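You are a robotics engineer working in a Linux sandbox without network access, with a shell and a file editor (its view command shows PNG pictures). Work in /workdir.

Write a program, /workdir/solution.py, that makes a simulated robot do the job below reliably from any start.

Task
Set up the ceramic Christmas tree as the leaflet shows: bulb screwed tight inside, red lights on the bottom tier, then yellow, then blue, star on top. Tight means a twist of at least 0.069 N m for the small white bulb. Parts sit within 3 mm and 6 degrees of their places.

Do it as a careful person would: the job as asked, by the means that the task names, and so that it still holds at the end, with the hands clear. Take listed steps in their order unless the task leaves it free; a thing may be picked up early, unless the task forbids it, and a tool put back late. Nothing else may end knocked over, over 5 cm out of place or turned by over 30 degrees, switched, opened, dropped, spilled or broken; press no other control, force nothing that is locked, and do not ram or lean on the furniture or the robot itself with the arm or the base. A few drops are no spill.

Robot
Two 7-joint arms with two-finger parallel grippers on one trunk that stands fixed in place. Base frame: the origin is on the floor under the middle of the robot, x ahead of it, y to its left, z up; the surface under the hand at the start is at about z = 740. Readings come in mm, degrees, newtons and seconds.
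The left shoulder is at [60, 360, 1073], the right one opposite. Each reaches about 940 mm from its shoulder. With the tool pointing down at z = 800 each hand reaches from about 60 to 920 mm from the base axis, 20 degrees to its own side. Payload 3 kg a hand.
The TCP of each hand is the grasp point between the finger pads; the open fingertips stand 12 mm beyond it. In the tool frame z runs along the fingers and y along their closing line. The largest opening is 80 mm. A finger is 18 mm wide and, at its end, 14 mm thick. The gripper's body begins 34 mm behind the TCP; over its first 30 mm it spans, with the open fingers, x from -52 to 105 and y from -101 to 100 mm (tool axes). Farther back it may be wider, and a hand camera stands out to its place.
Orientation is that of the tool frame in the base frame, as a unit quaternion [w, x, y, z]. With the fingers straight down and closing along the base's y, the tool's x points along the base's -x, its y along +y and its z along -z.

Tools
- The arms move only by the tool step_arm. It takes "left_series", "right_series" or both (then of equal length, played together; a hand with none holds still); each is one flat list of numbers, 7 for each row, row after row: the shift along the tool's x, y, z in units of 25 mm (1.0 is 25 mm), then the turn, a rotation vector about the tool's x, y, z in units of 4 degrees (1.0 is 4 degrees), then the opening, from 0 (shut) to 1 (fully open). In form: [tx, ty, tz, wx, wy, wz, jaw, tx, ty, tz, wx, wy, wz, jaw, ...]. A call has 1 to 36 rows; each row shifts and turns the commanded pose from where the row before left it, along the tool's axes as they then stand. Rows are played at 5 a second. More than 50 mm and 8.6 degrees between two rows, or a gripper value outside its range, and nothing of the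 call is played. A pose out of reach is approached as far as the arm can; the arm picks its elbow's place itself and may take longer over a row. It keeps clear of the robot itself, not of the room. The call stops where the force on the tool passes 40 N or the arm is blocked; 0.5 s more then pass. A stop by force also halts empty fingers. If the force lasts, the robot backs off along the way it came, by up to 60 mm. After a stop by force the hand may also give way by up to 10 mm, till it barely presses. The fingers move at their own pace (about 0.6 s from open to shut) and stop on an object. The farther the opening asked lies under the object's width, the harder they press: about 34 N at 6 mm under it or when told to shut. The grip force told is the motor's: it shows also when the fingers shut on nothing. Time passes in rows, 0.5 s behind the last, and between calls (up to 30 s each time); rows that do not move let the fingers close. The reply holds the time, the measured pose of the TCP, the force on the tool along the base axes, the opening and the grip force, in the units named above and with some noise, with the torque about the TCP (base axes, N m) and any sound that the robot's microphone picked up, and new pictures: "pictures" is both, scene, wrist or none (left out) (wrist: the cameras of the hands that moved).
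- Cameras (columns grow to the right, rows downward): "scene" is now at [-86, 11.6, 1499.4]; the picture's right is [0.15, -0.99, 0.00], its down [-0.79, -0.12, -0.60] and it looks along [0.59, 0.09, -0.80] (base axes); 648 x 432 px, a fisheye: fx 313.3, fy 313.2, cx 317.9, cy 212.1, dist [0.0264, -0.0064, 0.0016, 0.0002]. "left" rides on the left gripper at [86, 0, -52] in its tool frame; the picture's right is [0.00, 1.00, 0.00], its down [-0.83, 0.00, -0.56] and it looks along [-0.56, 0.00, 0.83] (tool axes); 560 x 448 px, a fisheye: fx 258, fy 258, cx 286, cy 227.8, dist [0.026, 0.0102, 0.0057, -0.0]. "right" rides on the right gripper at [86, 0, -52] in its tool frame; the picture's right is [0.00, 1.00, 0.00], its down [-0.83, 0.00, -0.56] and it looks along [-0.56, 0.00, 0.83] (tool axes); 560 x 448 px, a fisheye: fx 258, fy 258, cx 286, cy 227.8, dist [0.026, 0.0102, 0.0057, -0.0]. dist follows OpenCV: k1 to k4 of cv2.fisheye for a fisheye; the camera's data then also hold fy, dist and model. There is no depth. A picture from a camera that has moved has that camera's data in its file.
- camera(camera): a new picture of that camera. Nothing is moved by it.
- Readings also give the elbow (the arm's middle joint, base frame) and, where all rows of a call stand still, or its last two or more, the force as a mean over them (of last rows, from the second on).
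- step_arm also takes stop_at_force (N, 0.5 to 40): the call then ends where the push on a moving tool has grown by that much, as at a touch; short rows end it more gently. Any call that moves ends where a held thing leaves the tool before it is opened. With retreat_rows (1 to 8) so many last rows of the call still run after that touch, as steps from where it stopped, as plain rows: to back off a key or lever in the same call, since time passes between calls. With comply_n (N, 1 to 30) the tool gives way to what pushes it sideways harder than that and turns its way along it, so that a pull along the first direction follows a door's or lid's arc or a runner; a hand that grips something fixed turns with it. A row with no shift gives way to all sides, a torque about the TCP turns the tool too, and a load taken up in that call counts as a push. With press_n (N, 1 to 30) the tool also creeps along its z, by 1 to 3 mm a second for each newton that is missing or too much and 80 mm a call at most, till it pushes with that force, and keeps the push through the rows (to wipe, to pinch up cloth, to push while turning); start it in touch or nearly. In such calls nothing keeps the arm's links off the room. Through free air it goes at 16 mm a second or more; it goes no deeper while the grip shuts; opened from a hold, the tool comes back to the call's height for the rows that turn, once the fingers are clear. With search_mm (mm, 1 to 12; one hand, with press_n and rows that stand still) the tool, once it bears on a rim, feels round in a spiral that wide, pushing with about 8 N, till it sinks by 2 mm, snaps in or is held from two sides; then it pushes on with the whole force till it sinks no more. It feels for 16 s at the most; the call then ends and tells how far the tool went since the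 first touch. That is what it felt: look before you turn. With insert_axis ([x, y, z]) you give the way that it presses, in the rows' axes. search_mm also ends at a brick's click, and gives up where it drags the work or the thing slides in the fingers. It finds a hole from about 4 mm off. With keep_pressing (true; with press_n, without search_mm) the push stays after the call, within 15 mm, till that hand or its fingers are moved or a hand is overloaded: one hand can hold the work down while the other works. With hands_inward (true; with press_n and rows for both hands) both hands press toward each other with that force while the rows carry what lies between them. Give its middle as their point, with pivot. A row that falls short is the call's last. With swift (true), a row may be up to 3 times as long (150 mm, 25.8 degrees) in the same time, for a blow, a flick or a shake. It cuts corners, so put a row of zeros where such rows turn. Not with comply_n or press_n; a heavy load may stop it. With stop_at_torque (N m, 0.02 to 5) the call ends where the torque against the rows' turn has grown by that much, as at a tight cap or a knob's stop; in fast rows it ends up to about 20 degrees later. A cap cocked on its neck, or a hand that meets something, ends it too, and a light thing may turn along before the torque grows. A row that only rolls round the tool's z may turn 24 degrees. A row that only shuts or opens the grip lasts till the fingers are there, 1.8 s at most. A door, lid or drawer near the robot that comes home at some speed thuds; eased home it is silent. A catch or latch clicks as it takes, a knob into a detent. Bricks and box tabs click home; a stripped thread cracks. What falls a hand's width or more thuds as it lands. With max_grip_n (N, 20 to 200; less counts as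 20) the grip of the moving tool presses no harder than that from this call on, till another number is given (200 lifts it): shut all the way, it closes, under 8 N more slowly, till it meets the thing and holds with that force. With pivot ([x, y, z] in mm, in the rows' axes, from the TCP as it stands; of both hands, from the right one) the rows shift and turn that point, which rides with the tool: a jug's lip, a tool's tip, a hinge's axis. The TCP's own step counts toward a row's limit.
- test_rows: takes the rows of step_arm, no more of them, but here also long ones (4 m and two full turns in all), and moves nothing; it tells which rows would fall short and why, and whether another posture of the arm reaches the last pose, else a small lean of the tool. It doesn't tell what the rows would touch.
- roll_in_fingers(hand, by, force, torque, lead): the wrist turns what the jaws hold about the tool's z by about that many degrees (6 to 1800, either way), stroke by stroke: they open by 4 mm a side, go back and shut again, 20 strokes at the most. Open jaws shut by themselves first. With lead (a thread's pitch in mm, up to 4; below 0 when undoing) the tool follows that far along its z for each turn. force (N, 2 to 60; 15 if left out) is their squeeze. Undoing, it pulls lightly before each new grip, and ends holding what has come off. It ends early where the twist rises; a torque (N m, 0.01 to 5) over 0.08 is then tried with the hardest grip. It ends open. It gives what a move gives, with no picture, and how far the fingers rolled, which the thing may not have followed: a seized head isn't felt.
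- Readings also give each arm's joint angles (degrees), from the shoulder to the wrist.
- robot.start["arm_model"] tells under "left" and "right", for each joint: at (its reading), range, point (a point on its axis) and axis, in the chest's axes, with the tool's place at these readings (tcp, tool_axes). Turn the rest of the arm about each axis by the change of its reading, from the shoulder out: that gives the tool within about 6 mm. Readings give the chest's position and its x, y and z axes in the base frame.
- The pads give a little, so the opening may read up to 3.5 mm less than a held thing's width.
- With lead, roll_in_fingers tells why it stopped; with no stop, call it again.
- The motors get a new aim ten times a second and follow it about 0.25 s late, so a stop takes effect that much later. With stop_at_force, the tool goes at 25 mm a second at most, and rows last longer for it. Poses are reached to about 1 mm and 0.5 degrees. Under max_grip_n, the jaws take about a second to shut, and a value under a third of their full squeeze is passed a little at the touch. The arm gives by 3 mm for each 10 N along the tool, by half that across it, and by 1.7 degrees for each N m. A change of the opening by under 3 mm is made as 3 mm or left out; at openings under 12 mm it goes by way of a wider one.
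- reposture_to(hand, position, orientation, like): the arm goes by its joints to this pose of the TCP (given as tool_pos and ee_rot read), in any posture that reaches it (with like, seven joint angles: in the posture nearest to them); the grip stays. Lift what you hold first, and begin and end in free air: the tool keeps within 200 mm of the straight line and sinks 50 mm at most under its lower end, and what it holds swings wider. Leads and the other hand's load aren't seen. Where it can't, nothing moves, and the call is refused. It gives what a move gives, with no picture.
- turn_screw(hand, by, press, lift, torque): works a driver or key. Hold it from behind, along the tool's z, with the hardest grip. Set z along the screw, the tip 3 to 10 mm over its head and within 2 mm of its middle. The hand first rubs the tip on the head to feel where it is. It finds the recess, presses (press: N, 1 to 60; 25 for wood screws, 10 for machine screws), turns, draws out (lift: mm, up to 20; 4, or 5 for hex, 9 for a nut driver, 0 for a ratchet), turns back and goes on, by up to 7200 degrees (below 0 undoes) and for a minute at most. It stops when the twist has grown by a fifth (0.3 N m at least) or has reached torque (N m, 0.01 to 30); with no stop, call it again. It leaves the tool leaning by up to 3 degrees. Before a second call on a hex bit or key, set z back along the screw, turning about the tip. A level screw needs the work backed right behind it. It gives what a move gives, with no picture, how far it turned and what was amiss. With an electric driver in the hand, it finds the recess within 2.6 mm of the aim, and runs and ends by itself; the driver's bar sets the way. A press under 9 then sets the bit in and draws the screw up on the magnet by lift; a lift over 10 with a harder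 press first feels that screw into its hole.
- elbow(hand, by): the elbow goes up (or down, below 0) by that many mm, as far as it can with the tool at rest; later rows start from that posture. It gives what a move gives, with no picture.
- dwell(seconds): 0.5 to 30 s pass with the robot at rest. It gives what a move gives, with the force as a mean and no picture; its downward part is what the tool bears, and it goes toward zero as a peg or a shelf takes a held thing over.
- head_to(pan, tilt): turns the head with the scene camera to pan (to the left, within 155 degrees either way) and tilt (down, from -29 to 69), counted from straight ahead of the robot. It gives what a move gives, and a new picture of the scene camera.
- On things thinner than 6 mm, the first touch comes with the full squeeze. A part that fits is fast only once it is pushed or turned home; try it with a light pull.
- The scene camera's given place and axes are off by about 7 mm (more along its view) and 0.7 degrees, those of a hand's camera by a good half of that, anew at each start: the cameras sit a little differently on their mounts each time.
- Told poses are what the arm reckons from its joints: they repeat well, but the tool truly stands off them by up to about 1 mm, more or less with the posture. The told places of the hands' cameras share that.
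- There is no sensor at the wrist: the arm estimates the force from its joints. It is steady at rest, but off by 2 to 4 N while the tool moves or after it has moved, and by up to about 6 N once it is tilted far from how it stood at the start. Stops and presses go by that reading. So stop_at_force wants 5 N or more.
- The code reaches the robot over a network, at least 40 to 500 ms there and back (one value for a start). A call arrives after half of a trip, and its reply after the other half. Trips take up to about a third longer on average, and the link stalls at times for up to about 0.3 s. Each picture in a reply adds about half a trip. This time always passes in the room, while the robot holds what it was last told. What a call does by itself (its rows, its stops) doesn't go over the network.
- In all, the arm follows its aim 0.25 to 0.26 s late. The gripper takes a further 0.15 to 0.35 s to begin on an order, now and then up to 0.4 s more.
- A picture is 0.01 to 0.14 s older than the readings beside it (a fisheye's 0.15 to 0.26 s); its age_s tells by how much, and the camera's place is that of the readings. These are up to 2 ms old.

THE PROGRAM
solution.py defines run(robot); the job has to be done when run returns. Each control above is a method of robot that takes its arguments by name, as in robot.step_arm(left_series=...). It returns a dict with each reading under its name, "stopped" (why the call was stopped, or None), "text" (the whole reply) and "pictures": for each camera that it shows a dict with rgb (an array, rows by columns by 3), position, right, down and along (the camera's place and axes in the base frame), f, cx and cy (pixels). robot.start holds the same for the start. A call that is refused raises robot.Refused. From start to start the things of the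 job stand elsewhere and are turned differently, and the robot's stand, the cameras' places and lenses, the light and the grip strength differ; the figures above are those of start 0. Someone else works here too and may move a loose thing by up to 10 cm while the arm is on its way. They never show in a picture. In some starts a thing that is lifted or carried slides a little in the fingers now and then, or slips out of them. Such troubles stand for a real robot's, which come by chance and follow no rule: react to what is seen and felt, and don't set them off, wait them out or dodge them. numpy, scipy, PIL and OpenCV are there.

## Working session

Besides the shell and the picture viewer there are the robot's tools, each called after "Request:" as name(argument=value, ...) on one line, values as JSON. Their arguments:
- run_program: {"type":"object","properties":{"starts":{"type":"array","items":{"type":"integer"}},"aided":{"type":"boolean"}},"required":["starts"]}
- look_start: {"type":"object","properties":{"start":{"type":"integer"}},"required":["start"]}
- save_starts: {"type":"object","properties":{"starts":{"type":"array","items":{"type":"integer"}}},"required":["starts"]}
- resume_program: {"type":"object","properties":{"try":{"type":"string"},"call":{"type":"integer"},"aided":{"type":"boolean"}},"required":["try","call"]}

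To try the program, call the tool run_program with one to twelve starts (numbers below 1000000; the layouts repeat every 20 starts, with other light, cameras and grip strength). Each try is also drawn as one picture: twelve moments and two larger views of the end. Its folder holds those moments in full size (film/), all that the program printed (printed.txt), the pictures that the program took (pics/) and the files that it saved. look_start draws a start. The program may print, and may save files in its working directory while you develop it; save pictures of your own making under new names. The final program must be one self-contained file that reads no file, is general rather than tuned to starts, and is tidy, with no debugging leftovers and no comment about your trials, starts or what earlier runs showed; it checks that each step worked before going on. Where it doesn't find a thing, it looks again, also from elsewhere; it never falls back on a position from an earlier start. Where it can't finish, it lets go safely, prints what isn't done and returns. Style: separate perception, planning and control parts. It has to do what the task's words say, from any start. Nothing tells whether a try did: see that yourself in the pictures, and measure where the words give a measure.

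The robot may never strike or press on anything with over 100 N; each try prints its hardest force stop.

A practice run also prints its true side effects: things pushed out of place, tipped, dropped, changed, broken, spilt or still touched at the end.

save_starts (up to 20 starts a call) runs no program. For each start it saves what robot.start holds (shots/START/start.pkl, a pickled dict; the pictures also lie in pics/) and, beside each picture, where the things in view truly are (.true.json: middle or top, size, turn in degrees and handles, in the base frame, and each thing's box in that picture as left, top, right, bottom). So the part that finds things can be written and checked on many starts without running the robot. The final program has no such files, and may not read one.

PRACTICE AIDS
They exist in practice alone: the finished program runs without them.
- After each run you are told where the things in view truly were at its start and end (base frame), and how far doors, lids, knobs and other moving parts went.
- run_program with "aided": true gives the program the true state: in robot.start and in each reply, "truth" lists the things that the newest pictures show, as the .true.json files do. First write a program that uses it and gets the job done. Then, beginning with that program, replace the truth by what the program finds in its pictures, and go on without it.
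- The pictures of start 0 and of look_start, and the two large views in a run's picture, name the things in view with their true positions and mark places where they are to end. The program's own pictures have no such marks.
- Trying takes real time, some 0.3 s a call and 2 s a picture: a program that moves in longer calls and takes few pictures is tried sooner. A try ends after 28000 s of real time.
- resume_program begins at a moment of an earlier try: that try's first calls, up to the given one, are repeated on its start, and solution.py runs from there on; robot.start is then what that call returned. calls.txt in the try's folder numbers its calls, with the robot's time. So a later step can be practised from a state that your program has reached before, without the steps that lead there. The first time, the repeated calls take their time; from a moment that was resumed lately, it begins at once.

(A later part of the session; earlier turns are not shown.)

```bash
cd /workdir/dev; cat src/32_finding.py
```

```text
# ---- Finding the things

def find_footprint(views, feature, pieces, height, yaws=(0,), others=()):
    """The level pose at which the pieces, seen from above, match the feature best."""
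    cell = 4
    xs, ys = np.arange(*REACH_X, cell), np.arange(*REACH_Y, cell)
    share, count = vote(views, feature, grid(xs, ys, [height]), others)
    surely, maybe = (np.float32(np.where(count > 1, share, unknown)).reshape(len(xs), -1)
                     for unknown in (0, 0.7))
    half = int(np.linalg.norm(np.vstack(pieces)[:, :2], axis=1).max() / cell) + 8
    best = (0.15, None)
    for yaw in yaws:
        inside = np.zeros((2 * half + 1, 2 * half + 1), np.float32)
        for piece in pieces:
            corners = np.int32(np.round((piece @ turn(Z, yaw).T)[:, 1::-1] / cell)) + half
            cv2.fillConvexPoly(inside, cv2.convexHull(corners), 1)
        around = cv2.dilate(inside, np.ones((11, 11))) - cv2.dilate(inside, np.ones((3, 3)))
        match = (cv2.filter2D(surely, -1, inside / inside.sum())
                 - cv2.filter2D(maybe, -1, around / around.sum()))
        i, j = np.unravel_index(match.argmax(), match.shape)
        if match[i, j] > best[0]:
            best = (match[i, j], Pose((xs[i], ys[j], 0), turn(Z, yaw)))
    if best[1] is None:
        raise Setback(f"nothing {feature} of the right size is in sight")
    return best[1]


def confirmed(views, name, pose, spread, reaches, least, others=()):
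    """The thing, fitted to the views from a rough pose; it must show well enough."""
    pose, quality = fit_thing(views, Thing(name, SHAPES[name], pose), spread, reaches, others)
    if quality < least:
        raise Setback(f"the {name} is not to be seen where it was expected")
    return Thing(name, SHAPES[name], pose)


def find_tray(views):
    top = TABLE_HEIGHT + TRAY_HEIGHT
    pose = find_footprint(views, "tan", [rack.pieces[0] for rack in RACKS], top + 12,
                          range(0, 360, 2))
    return confirmed(views, "tray", pose.moved(top * Z), (5, 5, 5, 0.01, 0.01, 1), (8, 5, 3, 2), 0.4)


def find_leaflet(views, table):
    lower_part = LEAFLET.pieces[0] * (0.12, 1, 1)
    pose = find_footprint(views, "pale", [lower_part], table + 5, range(-60, 61, 3))
    return confirmed(views, "leaflet", pose.moved(table * Z), (15, 15, 0.5, 0.01, 0.01, 4),
                     (16, 10, 5, 3), 0.4)


def find_base(views, table, others):
    pose = find_footprint(views, "pale", BASE.pieces[:1], table + 20, others=others)
    return confirmed(views, "base", pose.moved((table + 5) * Z), (8, 8, 6, 5, 5, 0.01),
                     (10, 7, 4, 3, 2), 0.6, others)


def holes_in_sight(view, tree):
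    """The holes that the view looks into."""
    mouths, above = tree.pose.apply(HOLES), tree.pose.apply(HOLES + 6 * Z)
    steep = unit(view.camera.p - mouths) @ tree.pose.axis > 0.5
    return np.flatnonzero(steep & view.sees(mouths) & view.sees(above, [tree]))


def darkest_spot(view, pixel, reach):
    """The middle of the clearest hole near the pixel, or None."""
    offsets = grid(*[np.arange(-reach, reach + 0.1, 0.5)] * 2)
    values = view.sample("hole", pixel + offsets)
    best = offsets[values.argmax()]
    if values.max() < 0.35 or np.abs(best).max() == reach:
        return None
    offsets = np.round(pixel + best) + grid(*[np.arange(-2, 3)] * 2)
    values = view.sample("hole", offsets)
    return np.average(offsets, 0, np.maximum(values - 0.6 * values.max(), 0))


def fit_holes(views, tree, filled, spread, pivot=None, reaches=(6, 3)):
    """The tree's pose as its empty holes show it, and the share of them that bear it out."""
    def misfit(x):
        pose = adjusted(tree.pose, x, pivot)
        return [(view.project(pose.apply(HOLES[k])) - pixel) * 2 for view, k, pixel in found]

    pivot = tree.pose.p if pivot is None else pivot
    x, spread = np.zeros(6), np.array(spread, float)
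    expected = [(view, k) for view in views for k in holes_in_sight(view, tree) if k not in filled]
    for reach in reaches:
        pose = adjusted(tree.pose, x, pivot)
        found = [(view, k, darkest_spot(view, view.project(pose.apply(HOLES[k])), reach))
                 for view, k in expected]
        found = [sighting for sighting in found if sighting[2] is not None]
        if not found:
            return tree.pose, 0.0
        x = solve(misfit, x, spread)
    agreeing = np.sum(np.linalg.norm(misfit(x), axis=1) < 4)
    return adjusted(tree.pose, x, pivot), agreeing / len(expected)


def search_tree(views, rough, heights):
    """The few poses near the rough place at which the tree's holes or lights match best."""
    shifts, yaws = np.arange(-6, 7, 3), np.arange(0, 360, 3)
    places = grid(rough[0] + shifts, rough[1] + shifts, heights)
    turns = np.array([turn(Z, yaw) for yaw in yaws])
    scores = np.zeros((len(yaws), len(places)))
    for view, (hole, part) in itertools.product(views, zip(HOLES, HOLE_PARTS)):
        mouths = (turns @ hole)[:, None] + places
        middles = mouths.mean(1)
        weights = view.sees(middles) * ramp(unit(view.camera.p - middles)[:, 2], 0.4, 0.8)
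        scores += weights[:, None] * np.maximum(
            view.sample("near hole", view.project(mouths)).clip(0, 1),
            view.sample(FEATURES[part], view.project(mouths + 10 * Z)))
    best = scores.max(1)
    peaks = np.flatnonzero(best == ndimage.maximum_filter1d(best, 7, mode="wrap"))
    return [Pose(places[scores[i].argmax()], turns[i]) for i in peaks[np.argsort(-best[peaks])[:4]]]


def find_tree(views, table, others):
    """The tree, and which of its holes are filled."""
    def refined(pose):
        tree = Thing("tree", TREE, pose)
        filled = {k for k, part in enumerate(HOLE_PARTS) if vote(
            views, FEATURES[part], seat(tree, k).apply([BULK[part] * Z]), [tree])[0] > 0.5}
        tree.pose, quality = fit_holes(views, tree, filled, (3, 3, 2, 0.5, 0.5, 2))
        return quality + (1 - quality) * len(filled) / len(HOLES), tree, filled

    rough = find_footprint(views, "green", TREE.pieces[:1], table + 35, others=others)
    rough = confirmed(views, "tree", rough.moved((table + 20) * Z), (15, 15, 20, 0.01, 0.01, 0.01),
                      (20, 14, 9, 5), 0.2).pose.p
    heights = table + np.array([0, TRAY_HEIGHT, TREE_SEAT, TRAY_HEIGHT + TREE_SEAT])
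    poses = search_tree(views, rough, heights[np.argsort(abs(heights - rough[2]))[:2]])
    quality, tree, filled = max(map(refined, poses), key=lambda fit: fit[0])
    if quality < 0.5:
        raise Setback("the tree's holes are not to be seen")
    return tree, filled


def find_spots(views, feature, widths, heights, others):
    """Places where blobs of such a width line up in the views, the surest first."""
    lines = []
    for view in views:
        _, _, stats, centres = cv2.connectedComponentsWithStats(np.uint8(view.map(feature) > 0.5))
        for area, ray in zip(stats[1:, cv2.CC_STAT_AREA], view.rays(centres[1:])):
            ranges = (heights - view.camera.p[2]) / min(ray[2], -0.05)
            width = np.sqrt(area) * ranges / view.focus[0]
            points = view.camera.p + ranges[:, None] * ray
            lines.append(points[(width > widths[0]) & (width < widths[1]) & (ranges < 700)
                                & (points[:, 0] > REACH_X[0])])
    spots = []
    for points in filter(len, lines):
        share, count = vote(views, feature, points)
        points = points[share * count > 1.5]
        if len(points):
            share, count = vote(views, feature, points, others)
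            evidence = (share - 0.55) * count
            if evidence.max() > 0.7:
                spots.append((evidence.max(), points[evidence > 0.9 * evidence.max()].mean(0)))
    kept = []
    for _, point in sorted(spots, key=lambda spot: -spot[0]):
        if all(np.linalg.norm(point - other) > widths[1] / 2 for other in kept):
            kept.append(point)
    return kept


def coloured_share(views, name, poses, others=()):
    """How much of a small part's inside shows its colours, at each of the poses."""
    shares = []
    for feature, piece in LOOKS[name][0]:
        core = (0.75 * piece + 0.25 * piece.mean(0))[::1 + len(piece) // 24]
        share, count = vote(views, feature, np.array([pose.apply(core) for pose in poses]), others)
        shares.append(np.where(count > 0, share, 0.7).mean(1))
    return np.mean(shares, 0)


def identify(views, name, centre, floors, others):
    """The pose of a small part whose bulk lies about the centre, and how well it fits.

    Most likely it stands or lies on one of the floors; it may also be raised, or lean.
    """
    def likeliest(headings, tilt, height):
        turns = [turn(Z, heading) @ turn(Y, tilt) @ turn(Z, roll)
                 for heading in headings for roll in rolls]
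        poses = [Pose((*centre[:2], height) - BULK[name] * R[:, 2], R) for R in turns]
        return poses[coloured_share(views, name, poses).argmax()]

    def consider(tilt, height, rise, sway, favour):
        guesses = [likeliest(np.arange(0, 360, 15) if tilt else [0], tilt, height)]
        if tilt == 90:
            flipped = heading_of(guesses[0].axis) + np.arange(135, 226, 15)
            guesses.append(likeliest(flipped, tilt, height))
        for guess in guesses:
            pose, quality = fit_thing(views, Thing(name, SHAPES[name], guess),
                                      (4, 4, rise, sway, sway, 20), reaches, others)
            share = coloured_share(views, name, [pose], others)[0]
            fits.append((pose, (2 * quality + share) / 3 + favour))

    rolls = range(0, 180, 15) if name == "star" else [0]
    reaches, fits = reaches_for(views, centre, (5, 3, 1.5, 1)), []
    for floor in floors:
        for tilt, height, sway in ((0, BULK[name], 0.3), (90, LYING_HEIGHTS[name], 1)):
            if abs(floor + height - centre[2]) < 10:
                consider(tilt, floor + height, 0.5, sway, 0.03)
    if name == "star" or not any(quality > 0.9 for _, quality in fits):
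        consider(0, centre[2], 4, 0.5, 0)
        consider(90, centre[2], 4, 6, -0.04)
        consider(40, centre[2], 4, 20, -0.12)
    return max(fits, key=lambda fit: fit[1])


# ---- Things in the hand

def fit_hold(holders, name, hold, height, spread, errors):
    """How a part sits in the fingers, and how well the views bear that out.

    The holders give, for each view, the pose of the hand that holds the part. That pose is less
    sure in the views of the other hand.
    """
    def place(x, view):
        shift = np.zeros(3) if view.tool is holders[view] else x[6:]
        return holders[view].moved(shift) @ adjusted(hold, x, contact)

    contact, views = hold.apply(height * Z), list(holders)
    slide, swivel = spread
    x, quality = fit_edges(views, edges_of(name), place,
                           (slide, 0.3, slide, 0.5, swivel, 0.5, 2, 2, 2),
                           reaches_for(views, holders[views[0]].apply(contact), errors))
    return adjusted(hold, x, contact), quality


def holds_still(views, name, hold, height):
    """Whether the hand's own views show the part where it is thought to be."""
    fitted, quality = fit_hold({view: view.tool for view in views}, name, hold, height, (2, 6),
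                               (3, 2, 1))
    ends = np.outer((0, 2 * height), Z)
    return quality > 0.5 and np.linalg.norm(fitted.apply(ends) - hold.apply(ends), axis=1).max() < 3


def search_hold(holders, name, hold, height):
    """How a part sits in the fingers after it may have slid or swivelled a good deal."""
    contact = hold.apply(height * Z)
    guesses = [adjusted(hold, np.array([dx, 0, dz, 0, angle, 0]), contact) for dx, dz, angle in
               grid(np.arange(-9, 10, 3), np.arange(-9, 10, 3), np.arange(-60, 61, 12))]
    shares = sum(coloured_share([view], name, [holder @ guess for guess in guesses])
                 for view, holder in holders.items())
    starts = [hold] + [guesses[k] for k in np.argsort(-shares)[:5]]
    fitted, quality = max((fit_hold(holders, name, start, height, (4, 12), (4, 3, 1.5, 1))
                           for start in starts), key=lambda fit: fit[1])
    if quality < 0.5:
        raise Setback(f"it can't be seen how the {name} part sits in the fingers")
    return fitted


def tree_in_hand(view, filled, hold):
    """How the tree hangs in the fingers."""
    tree = Thing("tree", TREE, view.tool @ hold)
    pose, quality = fit_holes([view], tree, filled, (1, 1, 2, 2, 2, 1), view.tool.p, (10, 5, 3))
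    return view.tool.inverse() @ pose if quality > 0.5 else hold


class Scene:
    """What is known of the things on the table."""

    def __init__(self, views):
        """Finds the things that stay where they are; the others are left to update."""
        self.tray = find_tray(views)
        self.tray.floor = True
        self.table = Thing("table", TABLE, self.tray.pose.stepped(-TRAY_HEIGHT * Z), floor=True)
        self.racks = [Thing("rack", rack, self.tray.pose) for rack in RACKS]
        self.leaflet = find_leaflet(views, self.height)
        self.tree = self.base = None
        self.loose, self.filled, self.bulb_in = [], set(), False
        self.find_tree_and_base(views)

    def find_tree_and_base(self, views):
        self.tree, self.filled = find_tree(views, self.height, [self.leaflet])
        if self.tree_up:
            self.base = Thing("base", BASE, self.tree.pose.stepped(-TREE_SEAT * Z))
        else:
            self.base = find_base(views, self.height, [self.leaflet, self.tree])

    def update(self, views, held):
        """Finds anew all that can move, but for the parts that are held."""
        self.find_tree_and_base(views)
        self.held, self.loose = [part.name for part in held], []
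        for name in ("star", "bulb", *COLOURS):
            if self.missing(name):
                self.loose += self.find_parts(views, name)[:self.missing(name)]

    def find_parts(self, views, name):
        """The parts of that name that the views show apart from the known things, surest first."""
        large, small = [self.leaflet, self.tree, self.base], self.loose + self.mounted()
        found, parts = [], []
        for spot in find_spots(views, FEATURES[name], BLOB_WIDTHS[name],
                               self.height + np.arange(3, 250, 2), large):
            open_views = [view for view in views if view.sees(spot[None], large)[0]]
            if len(open_views) < 2 or min(thing.distance(spot) for thing in large + small) < 3:
                continue
            pose, quality = identify(open_views, name, spot, self.floors_near(spot), self.racks)
            part = Thing(name, SHAPES[name], pose)
            if quality > 0.45 and min(thing.distance(part.points()).min() for thing in large) > -3:
                found.append((quality, part))
        for _, part in sorted(found, key=lambda pair: -pair[0]):
            if all(other.distance(part.middle) > 2 for other in small + parts):
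                parts.append(part)
        return parts

    def confirm(self, part, views):
        """Checks in a first close view that a small part is still there."""
        part.pose, quality = fit_thing(views, part, (4, 4, 0.5, 1, 1, 6),
                                       reaches_for(views, part.middle, (7, 4, 2)), self.racks)
        if coloured_share(views, part.name, [part.pose], self.racks)[0] < 0.4:
            raise Setback(f"the {part.name} part is not where it was")

    def refind(self, thing, views):
        """Brings a thing's pose up to date from close views."""
        if thing is self.tree:
            pose, quality = fit_holes(views, thing, self.filled, (3, 3, 2, 0.5, 0.5, 1.5),
                                      reaches=reaches_for(views, thing.middle, (5, 2)))
        elif thing is self.base:
            pose, quality = fit_thing(views, thing, (3, 3, 2, 1, 1, 0.01),
                                      reaches_for(views, thing.middle, (6, 3, 1.5)),
                                      [self.tree, *self.mounted()])
        else:
            bulk = thing.pose.apply(BULK[thing.name] * Z)
            pose, quality = identify(views, thing.name, bulk, self.floors_near(bulk), self.racks)
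        if quality < 0.5:
            raise Setback(f"the {thing.name} is not where it was")
        thing.pose = pose

    def refine(self, part, views):
        """The same for a small part that is between the open fingers in the last view."""
        sway = 0.3 if part.pose.tilt < 5 else 1.5
        pose, quality = fit_thing(views, part, (1.5, 1.5, 0.6, sway, sway, 3),
                                  reaches_for(views, part.middle, (2, 1)), self.racks)
        if quality < 0.5:
            raise Setback(f"the {part.name} part has moved")
        part.pose = pose

    def accept(self, name, hole, views):
        """Checks that a part has stayed in the place where it was let go, and notes that."""
        if name == "bulb":
            self.bulb_in = True
            return
        part = Thing(name, SHAPES[name], seat(self.tree, hole))
        pose, quality = fit_thing(views, part, (2, 2, 3, 4, 4, 4),
                                  reaches_for(views, part.middle, (4, 2, 1)), [self.tree])
        if quality < 0.5 or np.linalg.norm(pose.p - part.pose.p) > 3:
            raise Setback(f"the {name} part doesn't sit in its hole")
        self.filled.add(hole)

    @property
    def height(self):
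        return self.table.pose.p[2]

    @property
    def tree_up(self):
        return self.tree.pose.p[2] > self.height + TREE_SEAT - 10

    @property
    def tree_seated(self):
        base_height = self.floor_under(self.tree.pose.p)
        return abs(self.tree.pose.p[2] - base_height - TREE_SEAT) < 4 and self.tree.pose.tilt < 3

    def tree_place(self):
        return Pose(self.base.pose.apply(TREE_SEAT * Z), straightened(self.tree.pose).R)

    def empty_holes(self, name):
        return [k for k, part in enumerate(HOLE_PARTS) if part == name and k not in self.filled]

    def missing(self, name):
        """How many parts of that name are neither in their places, nor held, nor found."""
        wanted = int(not self.bulb_in) if name == "bulb" else len(self.empty_holes(name))
        return max(0, wanted - self.held.count(name) - len(self.parts(name)))

    def complete(self):
        return not any(self.missing(name) for name in BULK)

    def places(self, name):
        """The poses at which a part of that name is to be let go, by the numbers of the holes."""
        if name == "bulb":
            return {None: self.base.pose.stepped(BULB_ON_THREAD * Z)}
        return {k: seat(self.tree, k).stepped(3 * Z) for k in self.empty_holes(name)}

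    def parts(self, name):
        return [part for part in self.loose if part.name == name]

    def mounted(self):
        """The parts that are in their places and can be seen."""
        parts = [Thing(HOLE_PARTS[k], SHAPES[HOLE_PARTS[k]], seat(self.tree, k)) for k in self.filled]
        if self.bulb_in and not self.tree_up:
            parts.append(Thing("bulb", BULB, self.base.pose.stepped(BULB_ON_THREAD * Z)))
        return parts

    def things(self, without=()):
        things = [self.table, self.tray, *self.racks, self.leaflet, self.base, self.tree, *self.loose]
        return [thing for thing in things if thing not in without] + (
            [] if self.tree in without else self.mounted())

    def floor_under(self, point):
        """The height of the table or tray below the point."""
        over_tray = self.tray.distance(np.array([*point[:2], self.height + TRAY_HEIGHT / 2])) < 0
        return self.height + TRAY_HEIGHT * over_tray

    def floors_near(self, point):
        return {self.floor_under(point + offset) for offset in ring(7, 0, 8)}

    def with_tree_at(self, pose):
        """A copy of the scene, with the tree elsewhere."""
        other = copy.copy(self)
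        other.tree = Thing("tree", TREE, pose)
        return other
```

```bash
cd /workdir/dev; cat src/40_planning.py src/42_grips.py
```

```text
# ======================================================================================
# Planning: postures, clearances, paths and grips
# ======================================================================================

SIDES = {"left": 1, "right": -1}
OTHER_SIDE = {"left": "right", "right": "left"}


class Arm:
    """The kinematics of one arm, for many postures at once."""

    NEUTRAL = np.array([10, 10, 5, 110, 0, 70, -45.0])
    PULL = np.array([120, 120, 90, 200, 110, 200, 300.0])
    COMFORT = np.array([(-120, 120), (-70, 70), (-120, 120), (50, 150), (-120, 120), (30, 150),
                        (-185, 95.0)])
    SEEDS = np.array([NEUTRAL, (50, 30, -40, 100, 50, 70, 0), (-30, 30, 50, 100, -50, 70, 0)])
    RADII = np.array([55, 55, 60, 55, 55, 80, 80, 80, 90, 80.0])

    def __init__(self, start, side):
        model = start["arm_model"][side]
        chest = Pose(start["chest position"], np.transpose(start["chest axes"]))
        self.zero = np.array(model["at"], float)
        self.limits = np.array(model["range"], float) + (6, -6)
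        self.limits[3, 0], self.limits[5, 0] = 25, 12    # neither stretched nor a straight wrist
        self.points = chest.apply(model["point"])
        self.axes = unit(np.array(model["axis"]) @ chest.R.T)
        self.cross = np.array([np.cross(np.eye(3), axis) for axis in self.axes])
        self.tool = chest @ Pose(model["tcp"],
                                 Rotation.from_matrix(np.transpose(model["tool_axes"])).as_matrix())
        self.rest = self.solve(np.array([(330, SIDES[side] * 520, 1150)]), DOWN[None])[0][0]

    def chain(self, q):
        """The tool's places and orientations, and the joints' points and axes."""
        a = np.radians(q - self.zero)[..., None, None]
        turns = np.eye(3) + np.sin(a) * self.cross + (1 - np.cos(a)) * (self.cross @ self.cross)
        R, shift = np.tile(np.eye(3), (len(q), 1, 1)), np.zeros((len(q), 3))
        points, axes = np.empty((len(q), 7, 3)), np.empty((len(q), 7, 3))
        for i in range(7):
            points[:, i], axes[:, i] = R @ self.points[i] + shift, R @ self.axes[i]
            R = R @ turns[:, i]
            shift = points[:, i] - R @ self.points[i]
        return R @ self.tool.p + shift, R @ self.tool.R, points, axes

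    def pose(self, q):
        p, R, _, _ = self.chain(q[None])
        return Pose(p[0], R[0])

    def balls(self, q):
        """The middles of balls that cover the wrist, the forearm and the upper arm."""
        p, R, points, axes = self.chain(q)
        shoulder, elbow, wrist = points[:, 1], points[:, 3], points[:, 5]
        return np.stack([p - 180 * R[..., 2], p - 230 * R[..., 2], wrist,
                         wrist - 55 * axes[:, 5], wrist + 55 * axes[:, 5],
                         *[wrist + t * (elbow - wrist) for t in (0.3, 0.5, 0.75, 1)],
                         (shoulder + elbow) / 2], 1)

    def strain(self, q):
        """How awkward the postures are, and the slope of that."""
        over = (q - np.clip(q, *self.COMFORT.T)) / 15
        off = (q - self.NEUTRAL) / self.PULL
        return (over ** 2 + off ** 2).sum(1), 2 * over / 15 + 2 * off / self.PULL

    def settle(self, p, R, q, steps, easing):
        """Moves postures onto the poses; gives them with their strain, infinite if they fail."""
        q, middle = q.copy(), self.limits[6].mean()
        for step in range(steps + 1):
            at, facing, points, axes = self.chain(q)
            error = np.hstack([(p - at) / 300,
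                               Rotation.from_matrix(R @ facing.swapaxes(1, 2)).as_rotvec()])
            if step == steps:
                break
            J = np.concatenate([np.cross(axes, at[:, None] - points) / 300, axes], 2)
            ease = np.clip(-self.strain(q)[1] * easing * (step < steps - 4), -0.15, 0.15)
            rest = error - np.einsum("nij,ni->nj", J, ease)
            weights = np.linalg.solve(J.swapaxes(1, 2) @ J + 0.002 * np.eye(6), rest[..., None])
            change = ease + (J @ weights)[..., 0]
            q += np.degrees(change / np.maximum(1, np.abs(change).max(1, keepdims=True) / 0.5))
            q[:, 6] = (q[:, 6] - middle + 180) % 360 - 180 + middle
            q[:, :6] = np.clip(q[:, :6], *self.limits[:6].T)
        reached = (np.abs(error).max(1) < 0.003) & (np.abs(q[:, 6] - middle)
                                                    < self.limits[6, 1] - middle)
        return q, np.where(reached, self.strain(q)[0], np.inf)

    def solve(self, p, R):
        """The least awkward posture for each pose."""
        count, seeds = len(p), len(self.SEEDS)
        q, strain = self.settle(np.repeat(p, seeds, 0), np.repeat(R, seeds, 0),
                                np.tile(self.SEEDS, (count, 1)), 30, 3.0)
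        best = np.arange(count) * seeds + strain.reshape(count, seeds).argmin(1)
        return q[best], strain[best]


class Space:
    """The room as one hand finds it: obstacles, its opening, and what it carries."""

    BODY = np.vstack([block.surface(14) for block in HAND_BLOCKS])
    BODY_MARGIN, ARM_MARGIN, FAR = 4, 8, 30

    def __init__(self, arm, things, opening, load=None):
        self.arm, self.things = arm, things
        blocks = finger_blocks(opening)
        fingers = [b.surface(4) for b in blocks[:2]] + [b.surface(8) for b in blocks[2:]]
        near = np.vstack(fingers + ([load.points()] if load else []))
        self.cloud = np.vstack([near, self.BODY])
        self.margins = np.r_[np.zeros(len(near)), np.full(len(self.BODY), self.BODY_MARGIN)]

    def gaps(self, points, margins):
        """For each set of points, its least gap to the obstacles and that to the floors."""
        flat, margins = points.reshape(-1, 3), np.tile(margins, len(points))
        reach = margins.max() + self.FAR
        gaps = np.full((2, len(flat)), float(self.FAR))
        low, high = flat.min(0) - reach, flat.max(0) + reach
        for thing in self.things:
            corners = thing.points()
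            first, last = corners.min(0), corners.max(0)
            if (first > high).any() or (last < low).any():
                continue
            near = np.flatnonzero(flat[:, 2] < last[2] + reach)
            for i in (0, 1):
                near = near[(flat[near, i] > first[i] - reach) & (flat[near, i] < last[i] + reach)]
            if len(near):
                row = gaps[int(thing.floor)]
                row[near] = np.minimum(row[near], thing.distance(flat[near]) - margins[near])
        return gaps.reshape(2, len(points), -1).min(2)

    def hand_gaps(self, p, R):
        return self.gaps(self.cloud @ R.swapaxes(1, 2) + p[:, None], self.margins)

    def arm_gap(self, q):
        return self.gaps(self.arm.balls(q), self.arm.RADII + self.ARM_MARGIN).min(0)

    def posture_gap(self, q):
        return np.minimum(self.hand_gaps(*self.arm.chain(q)[:2]).min(0), self.arm_gap(q))

    def rate(self, routes, least=1.0, ample=6.0):
        """Rates routes, which are lists of tool poses of one length, passed in straight lines.

        Gives a score for each (minus infinity if it can't be done) and its first posture.
        """
        p = np.array([[pose.p for pose in route] for route in routes])
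        R = np.array([[pose.R for pose in route] for route in routes])
        gap, strain = np.full(len(routes), float(ample)), np.zeros(len(routes))
        q = np.zeros((len(routes), 7))
        for k in reversed(range(p.shape[1])):
            live = np.flatnonzero(gap >= least)
            if len(live):
                to_things, to_floors = self.hand_gaps(p[live, k], R[live, k])
                gap[live] = np.minimum(gap[live], np.where(to_floors > 0.3, to_things, -np.inf))
        live = np.flatnonzero(gap >= least)
        for k in reversed(range(p.shape[1])):
            if not len(live):
                break
            if k == p.shape[1] - 1:
                found, cost = self.arm.solve(p[live, k], R[live, k])
            else:
                found, cost = self.arm.settle(p[live, k], R[live, k], q[live], 8, 0.0)
                cost[np.abs(found - q[live]).max(1) > 100] = np.inf
            cost[self.arm_gap(found) < 0] = np.inf
            q[live], strain[live] = found, np.maximum(strain[live], cost)
            live = live[np.isfinite(cost)]
        return np.where(gap >= least, gap - ample - strain, -np.inf), q

    def transit(self, start, goal):
        """Postures that lead from one to the other by straight moves of the joints."""
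        wanted = min(20, *self.posture_gap(np.array([start, goal]))) - 2

        def clear(*postures):
            return all(self.posture_gap(np.linspace(a, b, 2 + int(np.abs(b - a).max() / 3))).min()
                       >= wanted for a, b in zip(postures, postures[1:]))

        def raised(q, height):
            pose = self.arm.pose(q)
            p = np.array([[*pose.p[:2], max(height, pose.p[2] + 10)]])
            return self.arm.settle(p, pose.R[None], q[None], 12, 0.0)[0][0]

        if clear(start, goal):
            return [goal]
        lowest = min(self.arm.pose(q).p[2] for q in (start, goal))
        heights = lowest + np.array([50, 100, 170, 250, 330])
        for height in heights:
            first, last = raised(start, height), raised(goal, height)
            for way in ([first], [last], [first, last]):
                if clear(start, *way, goal):
                    return [*way, goal]
        random = np.random.default_rng(0)
        for _ in range(150):
            first, last = (raised(q, random.choice(heights)) for q in (start, goal))
            between = np.clip((first + last) / 2 + random.normal(0, 25, 7), *self.arm.limits.T)
            if clear(first, between, last) and clear(start, first) and clear(last, goal):
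                return [first, between, last, goal]
        raise Setback("there is no free way for the arm")


def arm_as_things(arm, q, pose, opening):
    """An arm with its hand, as obstacles for the other one."""
    return [Thing("arm", Balls(arm.balls(q[None])[0], arm.RADII), Pose()),
            *hand_as_things(pose, opening)]


# ---- Grips, and the choice of hand, grip and place

class Grip:
    """A way to hold a thing: its pose in the tool frame and its width between the pads.

    The pads meet its axis at the height, that depth beyond the TCP. With a positive slant its
    lower end turns toward the hand's camera.
    """

    def __init__(self, width, height, depth, slant=0, roll=0, swing=0):
        R = turn(Z, swing) @ turn(Y, slant) @ DOWN @ turn(Z, roll)
        self.pose = Pose(depth * Z - height * R[:, 2], R)
        self.width, self.height, self.opening = width, height, width + 9

    def centred(self, hold):
        """The thing's pose in the tool frame, once the pads have closed on it."""
        contact = hold.apply(self.height * Z)
        axis = unit(hold.axis * (1, 0, 1)) if abs(hold.axis[1]) < 0.5 else hold.axis
        return adjusted(hold, np.r_[-contact[1] * Y, np.degrees(np.cross(hold.axis, axis))], contact)


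def lying_grip(name, slant, height, width=None, **more):
    """A grip on a lying part, as deep as the floor lets the fingers' corners go."""
    lean, radius = np.radians(abs(abs(slant) - 90)), LYING_HEIGHTS[name]
    depth = FINGERTIP - (min(radius - 0.8, 7) - 9 * np.sin(lean)) / np.cos(lean)
    return Grip(width or 2 * radius, height, depth, slant, **more)


# Grips with which a part can be put in its place, and further ones that only serve to move it.
GRIPS = {"bulb": [lying_grip("bulb", slant, 27) for slant in (-70, -80, -90)]
         + [Grip(21, 27, 7, slant) for slant in (50, 30, 0, -45)],
         "star": [Grip(10, 33, 4, slant) for slant in (30, 15, 0, -30)]
         + [lying_grip("star", slant, 22, 25, roll=90) for slant in (-90, -80)]}
SPARE_GRIPS = {"bulb": [lying_grip("bulb", side * slant, 27) for slant in (90, 70, 110, 125)
                        for side in (1, -1)] + [lying_grip("bulb", 90, 24, 47, swing=90)],
               "star": [lying_grip("star", slant, 24, 25, roll=90) for slant in (80, 115, -115)]}
for colour in COLOURS:
    GRIPS[colour] = ([Grip(11.6, 20, 8, slant) for slant in (30, 20, 10, 0)]
                     + [lying_grip(colour, slant, 20) for slant in (-70, -80, -90)]
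                     + [Grip(11.6, 20, 8, -45)])
    SPARE_GRIPS[colour] = ([lying_grip(colour, slant, 20 + (abs(slant) - 90) / 9)
                            for slant in (80, 70, 55, 100, 110, 120, -100, -110, -120, -130, -138)]
                           + [Grip(11.6, 20, 8, -25), lying_grip(colour, 90, 17, 34, swing=90)])
CARRYING_GRIPS = {"tree": Grip(35, 156, 0), "base": Grip(58, 39, 8)}
SCREWING_GRIP = Grip(21, 32, 0)

# A way for a hand: to which goal, at what roll about the goal's axis, and through which poses.
# The last of them is the tool's pose at the goal; the posture is that for the first.
Way = collections.namedtuple("Way", "goal roll route score side posture", defaults=[None] * 3)


def back(tool, distance, up=0):
    """The tool drawn back along its fingers, and raised."""
    return tool.stepped(-distance * Z).moved(up * Z)


def pick_route(tool):
    return [back(tool, *step) for step in
            ((110, 0), (40, 0), (20, 0), (10, 0), (0, 50), (0, 25), (0, 10), (0, 0))]


def put_route(tool):
    return [back(tool, *step) for step in
            ((50, 80), (35, 35), (15, 22), (0, 14), (35, 0), (15, 0), (0, 0))]


def carry_route(tool, target, height):
    """From one pose to the other, at that height of the TCP."""
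    first, last = (Pose((*pose.p[:2], height), R) for pose, R in
                   ((tool, straightened(tool).R), (target, target.R)))
    shift, rotation = first.step_to(last)
    return [first.stepped(shift * k / 4, rotation * k / 4) for k in range(5)] + [target]


def straightened(pose):
    """The pose, turned so that its axis is plumb."""
    plumb = Z * np.sign(pose.axis[2])
    return Pose(pose.p, turn(np.degrees(np.cross(pose.axis, plumb))) @ pose.R)


def tool_for(goal, roll, hold):
    """The tool's pose when what it holds is at the goal, rolled about its own axis."""
    return goal.stepped(rotation=roll * Z) @ hold.inverse()


def best_of(ways):
    return max(filter(None, ways), key=lambda way: way.score, default=None)


class Planner:
    """Chooses among the ways to take and to place things, with the other arm at rest."""

    AMPLE = -1.5        # the score of a way that needs no bettering
    ROLLS = range(0, 360, 15)

    def __init__(self, arms, scene, ignored=()):
        self.arms, self.scene, self.ignored = arms, scene, ignored

    def choose(self, side, ways, opening, without=(), least=1.5, costs=0):
        """The best of the ways that keep the least gap to all things, or None."""
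        if not ways:
            return None
        other = self.arms[OTHER_SIDE[side]]
        resting = arm_as_things(other, other.rest, other.pose(other.rest), FULLY_OPEN)
        space = Space(self.arms[side], self.scene.things([*without, *self.ignored]) + resting,
                      opening)
        scores, postures = space.rate([way.route for way in ways], least)
        scores -= np.add(costs, [10 * abs(way.route[-1].R[2, 1]) for way in ways])
        k = scores.argmax()
        if np.isfinite(scores[k]):
            return ways[k]._replace(score=scores[k], side=side, posture=postures[k])
        return None

    def pick(self, side, part, grip, least=1.5, near=None):
        """The best way to grip the part from above; with near, only ways close to that pose."""
        if part.name == "star":
            frame, rolls = part.pose, (0, 180)
        else:
            frame, rolls = Pose.along(part.pose.p, part.pose.axis), self.ROLLS
        tools = {roll: tool_for(frame, roll, grip.pose) for roll in rolls}
        ways = [Way(part, roll, pick_route(tool)) for roll, tool in tools.items()
                if tool.axis[2] < -0.65 and not (near and np.linalg.norm(near.step_to(tool)[1]) > 25)]
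        return self.choose(side, ways, grip.opening, [part], least)

    def picks(self, part, grips):
        """All ways to take the part, each with its grip."""
        for grip, side in itertools.product(grips, self.arms):
            if pick := self.pick(side, part, grip):
                yield pick, grip

    def put(self, side, name, grip, hold=None, least=1.5):
        """The best way to set a small part into a place that is meant for it."""
        ways = [Way(key, roll, put_route(tool_for(place, roll, hold or grip.pose)))
                for key, place in self.scene.places(name).items()
                for roll in ((0, 180) if name == "star" else self.ROLLS)]
        return self.choose(side, ways, grip.opening, least=least)

    def direct_pick(self, part):
        """The best way to take the part so that it can be put in its place, with its grip."""
        best, grips = (-np.inf, None), GRIPS[part.name]
        for pick, grip in self.picks(part, grips):
            if put := self.put(pick.side, part.name, grip):
                score = pick.score + put.score - grips.index(grip) / 3
                if score > best[0]:
                    best = (score, (pick, grip))
                if score > 2 * self.AMPLE:
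                    break
        return best[1]

    def any_pick(self, part):
        """The best way to take the part at all, with its grip."""
        return max(self.picks(part, GRIPS[part.name] + SPARE_GRIPS[part.name]),
                   key=lambda pair: pair[0].score, default=None)

    def obstacle_to(self, part):
        """A loose part or the tree that has to go before the part can be taken, or None."""
        near = [thing for thing in (*self.scene.loose, self.scene.tree)
                if thing is not part and thing.distance(part.middle) < 200]
        near.sort(key=lambda thing: (thing is self.scene.tree, thing.distance(part.middle)))
        for count, thing in enumerate(near, 1):
            if Planner(self.arms, self.scene, near[:count]).any_pick(part):
                return thing
        return None

    def tree_turn(self, part):
        """A pose for the tree, turned so that the part can be put in, or None."""
        best = (-np.inf, None)
        for pick, grip in self.picks(part, GRIPS[part.name]):
            for angle in sorted(range(-165, 181, 15), key=abs)[1:]:
                pose = self.scene.tree.pose.stepped(rotation=angle * Z)
                put = Planner(self.arms, self.scene.with_tree_at(pose)).put(
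                    pick.side, part.name, grip, least=2)
                if put and put.score - abs(angle) / 60 > best[0]:
                    best = (put.score - abs(angle) / 60, pose)
            if best[1]:
                break
        return best[1]

    def carry(self, thing, goals, lift):
        """The best way to carry the tree or the base, upright, to one of the poses."""
        grip, ways = CARRYING_GRIPS[thing.name], []
        for goal, roll in itertools.product(goals, self.ROLLS):
            tool, target = (tool_for(pose, roll, grip.pose) for pose in (thing.pose, goal))
            path = carry_route(tool, target, max(tool.p[2], target.p[2]) + lift)
            ways.append(Way(goal, roll, [back(tool, 110), tool, *path]))
        return best_of(self.choose(side, ways, grip.opening, [thing]) for side in self.arms)

    def free_spots(self, thing, radius, room):
        """Level spots on the tray and the table with that room round a thing, the nearest first."""
        scene = self.scene
        local = grid(np.arange(radius - TABLE_FRONT, 131, 15), np.arange(-420, 421, 15), [0])
        beyond = (np.abs(local) - TRAY.high)[:, :2].max(1)
        local[:, 2] = -TRAY_HEIGHT * (beyond > 0)
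        spots = scene.tray.pose.apply(local[(beyond < -min(radius, 50)) | (beyond > radius + 5)])
        spots = spots[spots[:, 0] > 320]
        for other, height in itertools.product(scene.things([thing]), (8, 25)):
            if not other.floor:
                spots = spots[other.distance(spots + height * Z) > radius + room]
        return spots[np.argsort(np.linalg.norm(spots - thing.pose.p, axis=1))]

    def aside(self, side, part, grip, hold):
        """A way to put a part down where either hand can take it again with the plainest grip.

        The part's pose tells where it is, and whether it is to stand or to lie.
        """
        scene, axis, lying = self.scene, part.pose.axis, part.pose.tilt > 45
        if lying:
            level = turn(Z, -heading_of(axis)) @ turn(unit(np.cross(Z, axis)), 90 - part.pose.tilt)
            resting = Pose((-BULK[part.name], 0, LYING_HEIGHTS[part.name]), level @ part.pose.R)
            headings = np.arange(-105, 106, 15)
        else:
            resting, headings = Pose(R=straightened(part.pose).R), np.arange(0, 360, 30)
        spots = self.free_spots(part, 25, 20)
        for thing, room in ((scene.base, 170), (scene.tree, 130), (scene.leaflet, 130)):
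            spots = spots[thing.distance(spots + 10 * Z) > room]
        best = (-1, None)
        for spot in spots[::max(1, len(spots) // 25)]:
            goals = [Pose(spot, turn(Z, heading)) @ resting for heading in headings]
            ways = [Way(goal, 0, pick_route(goal.moved(Z) @ hold.inverse())) for goal in goals]
            if way := self.choose(side, ways, grip.opening, costs=lying * abs(headings) / 60):
                moved = Thing(part.name, part.shape, way.goal)
                grip_then = next(self.picks(moved, GRIPS[part.name]), (None, grip))[1]
                hands = sum(pick.score > -4 for pick, _ in self.picks(moved, [grip_then]))
                best = max(best, (hands, way), key=lambda pair: pair[0])
                if hands == 2:
                    break
        return best[1]

    def tree_aside(self, part):
        """The best way to set the tree down far from the part and clear of the base."""
        tree = self.scene.tree
        spots = [spot for spot in self.free_spots(tree, 90, 12)
                 if flat_distance(spot, part.middle) > 280
                 and flat_distance(spot, self.scene.base.pose.p) > 200]
        goals = [Pose(spot, straightened(tree.pose).R) for spot in spots[:60:6]]
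        return next(filter(None, (self.carry(tree, [goal], 90) for goal in goals)), None)

    def steadier_base(self):
        """A pose near by where the base stands more surely on the tray or off it, or None."""
        scene, base = self.scene, self.scene.base
        shifts = grid(*[np.arange(-40, 41, 5)] * 2, [0])
        shifts = shifts[np.argsort(np.linalg.norm(shifts, axis=1))]
        spots = base.pose.p + shifts[np.linalg.norm(shifts, axis=1) <= 40]
        beyond = (np.abs(scene.tray.pose.local(spots)) - TRAY.high)[:, :2].max(1)
        support = np.where(beyond > 65, 40, np.minimum(-beyond, 40))
        if support[0] > 30:
            return None
        for other in scene.things([base]):
            if not other.floor:
                support[other.distance(np.c_[spots[:, :2], np.full(len(spots), scene.height + 18)])
                        < 68] = -100
        best = spots[support.argmax()]
        if support.max() < max(support[0] + 10, 8):
            return None
        return Pose((*best[:2], scene.floor_under(best)), straightened(base.pose).R)

    def parts_in_the_way(self):
        """The loose parts that would be out of reach with the tree on its base."""
        future = self.scene.with_tree_at(self.scene.tree_place())
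        future.filled = set(range(len(HOLES) - 1))
        planner = Planner(self.arms, future)
        return [part for part in self.scene.loose
                if future.tree.distance(part.points()).min() < 8
                or not any(planner.picks(part, GRIPS[part.name] + SPARE_GRIPS[part.name]))]
```

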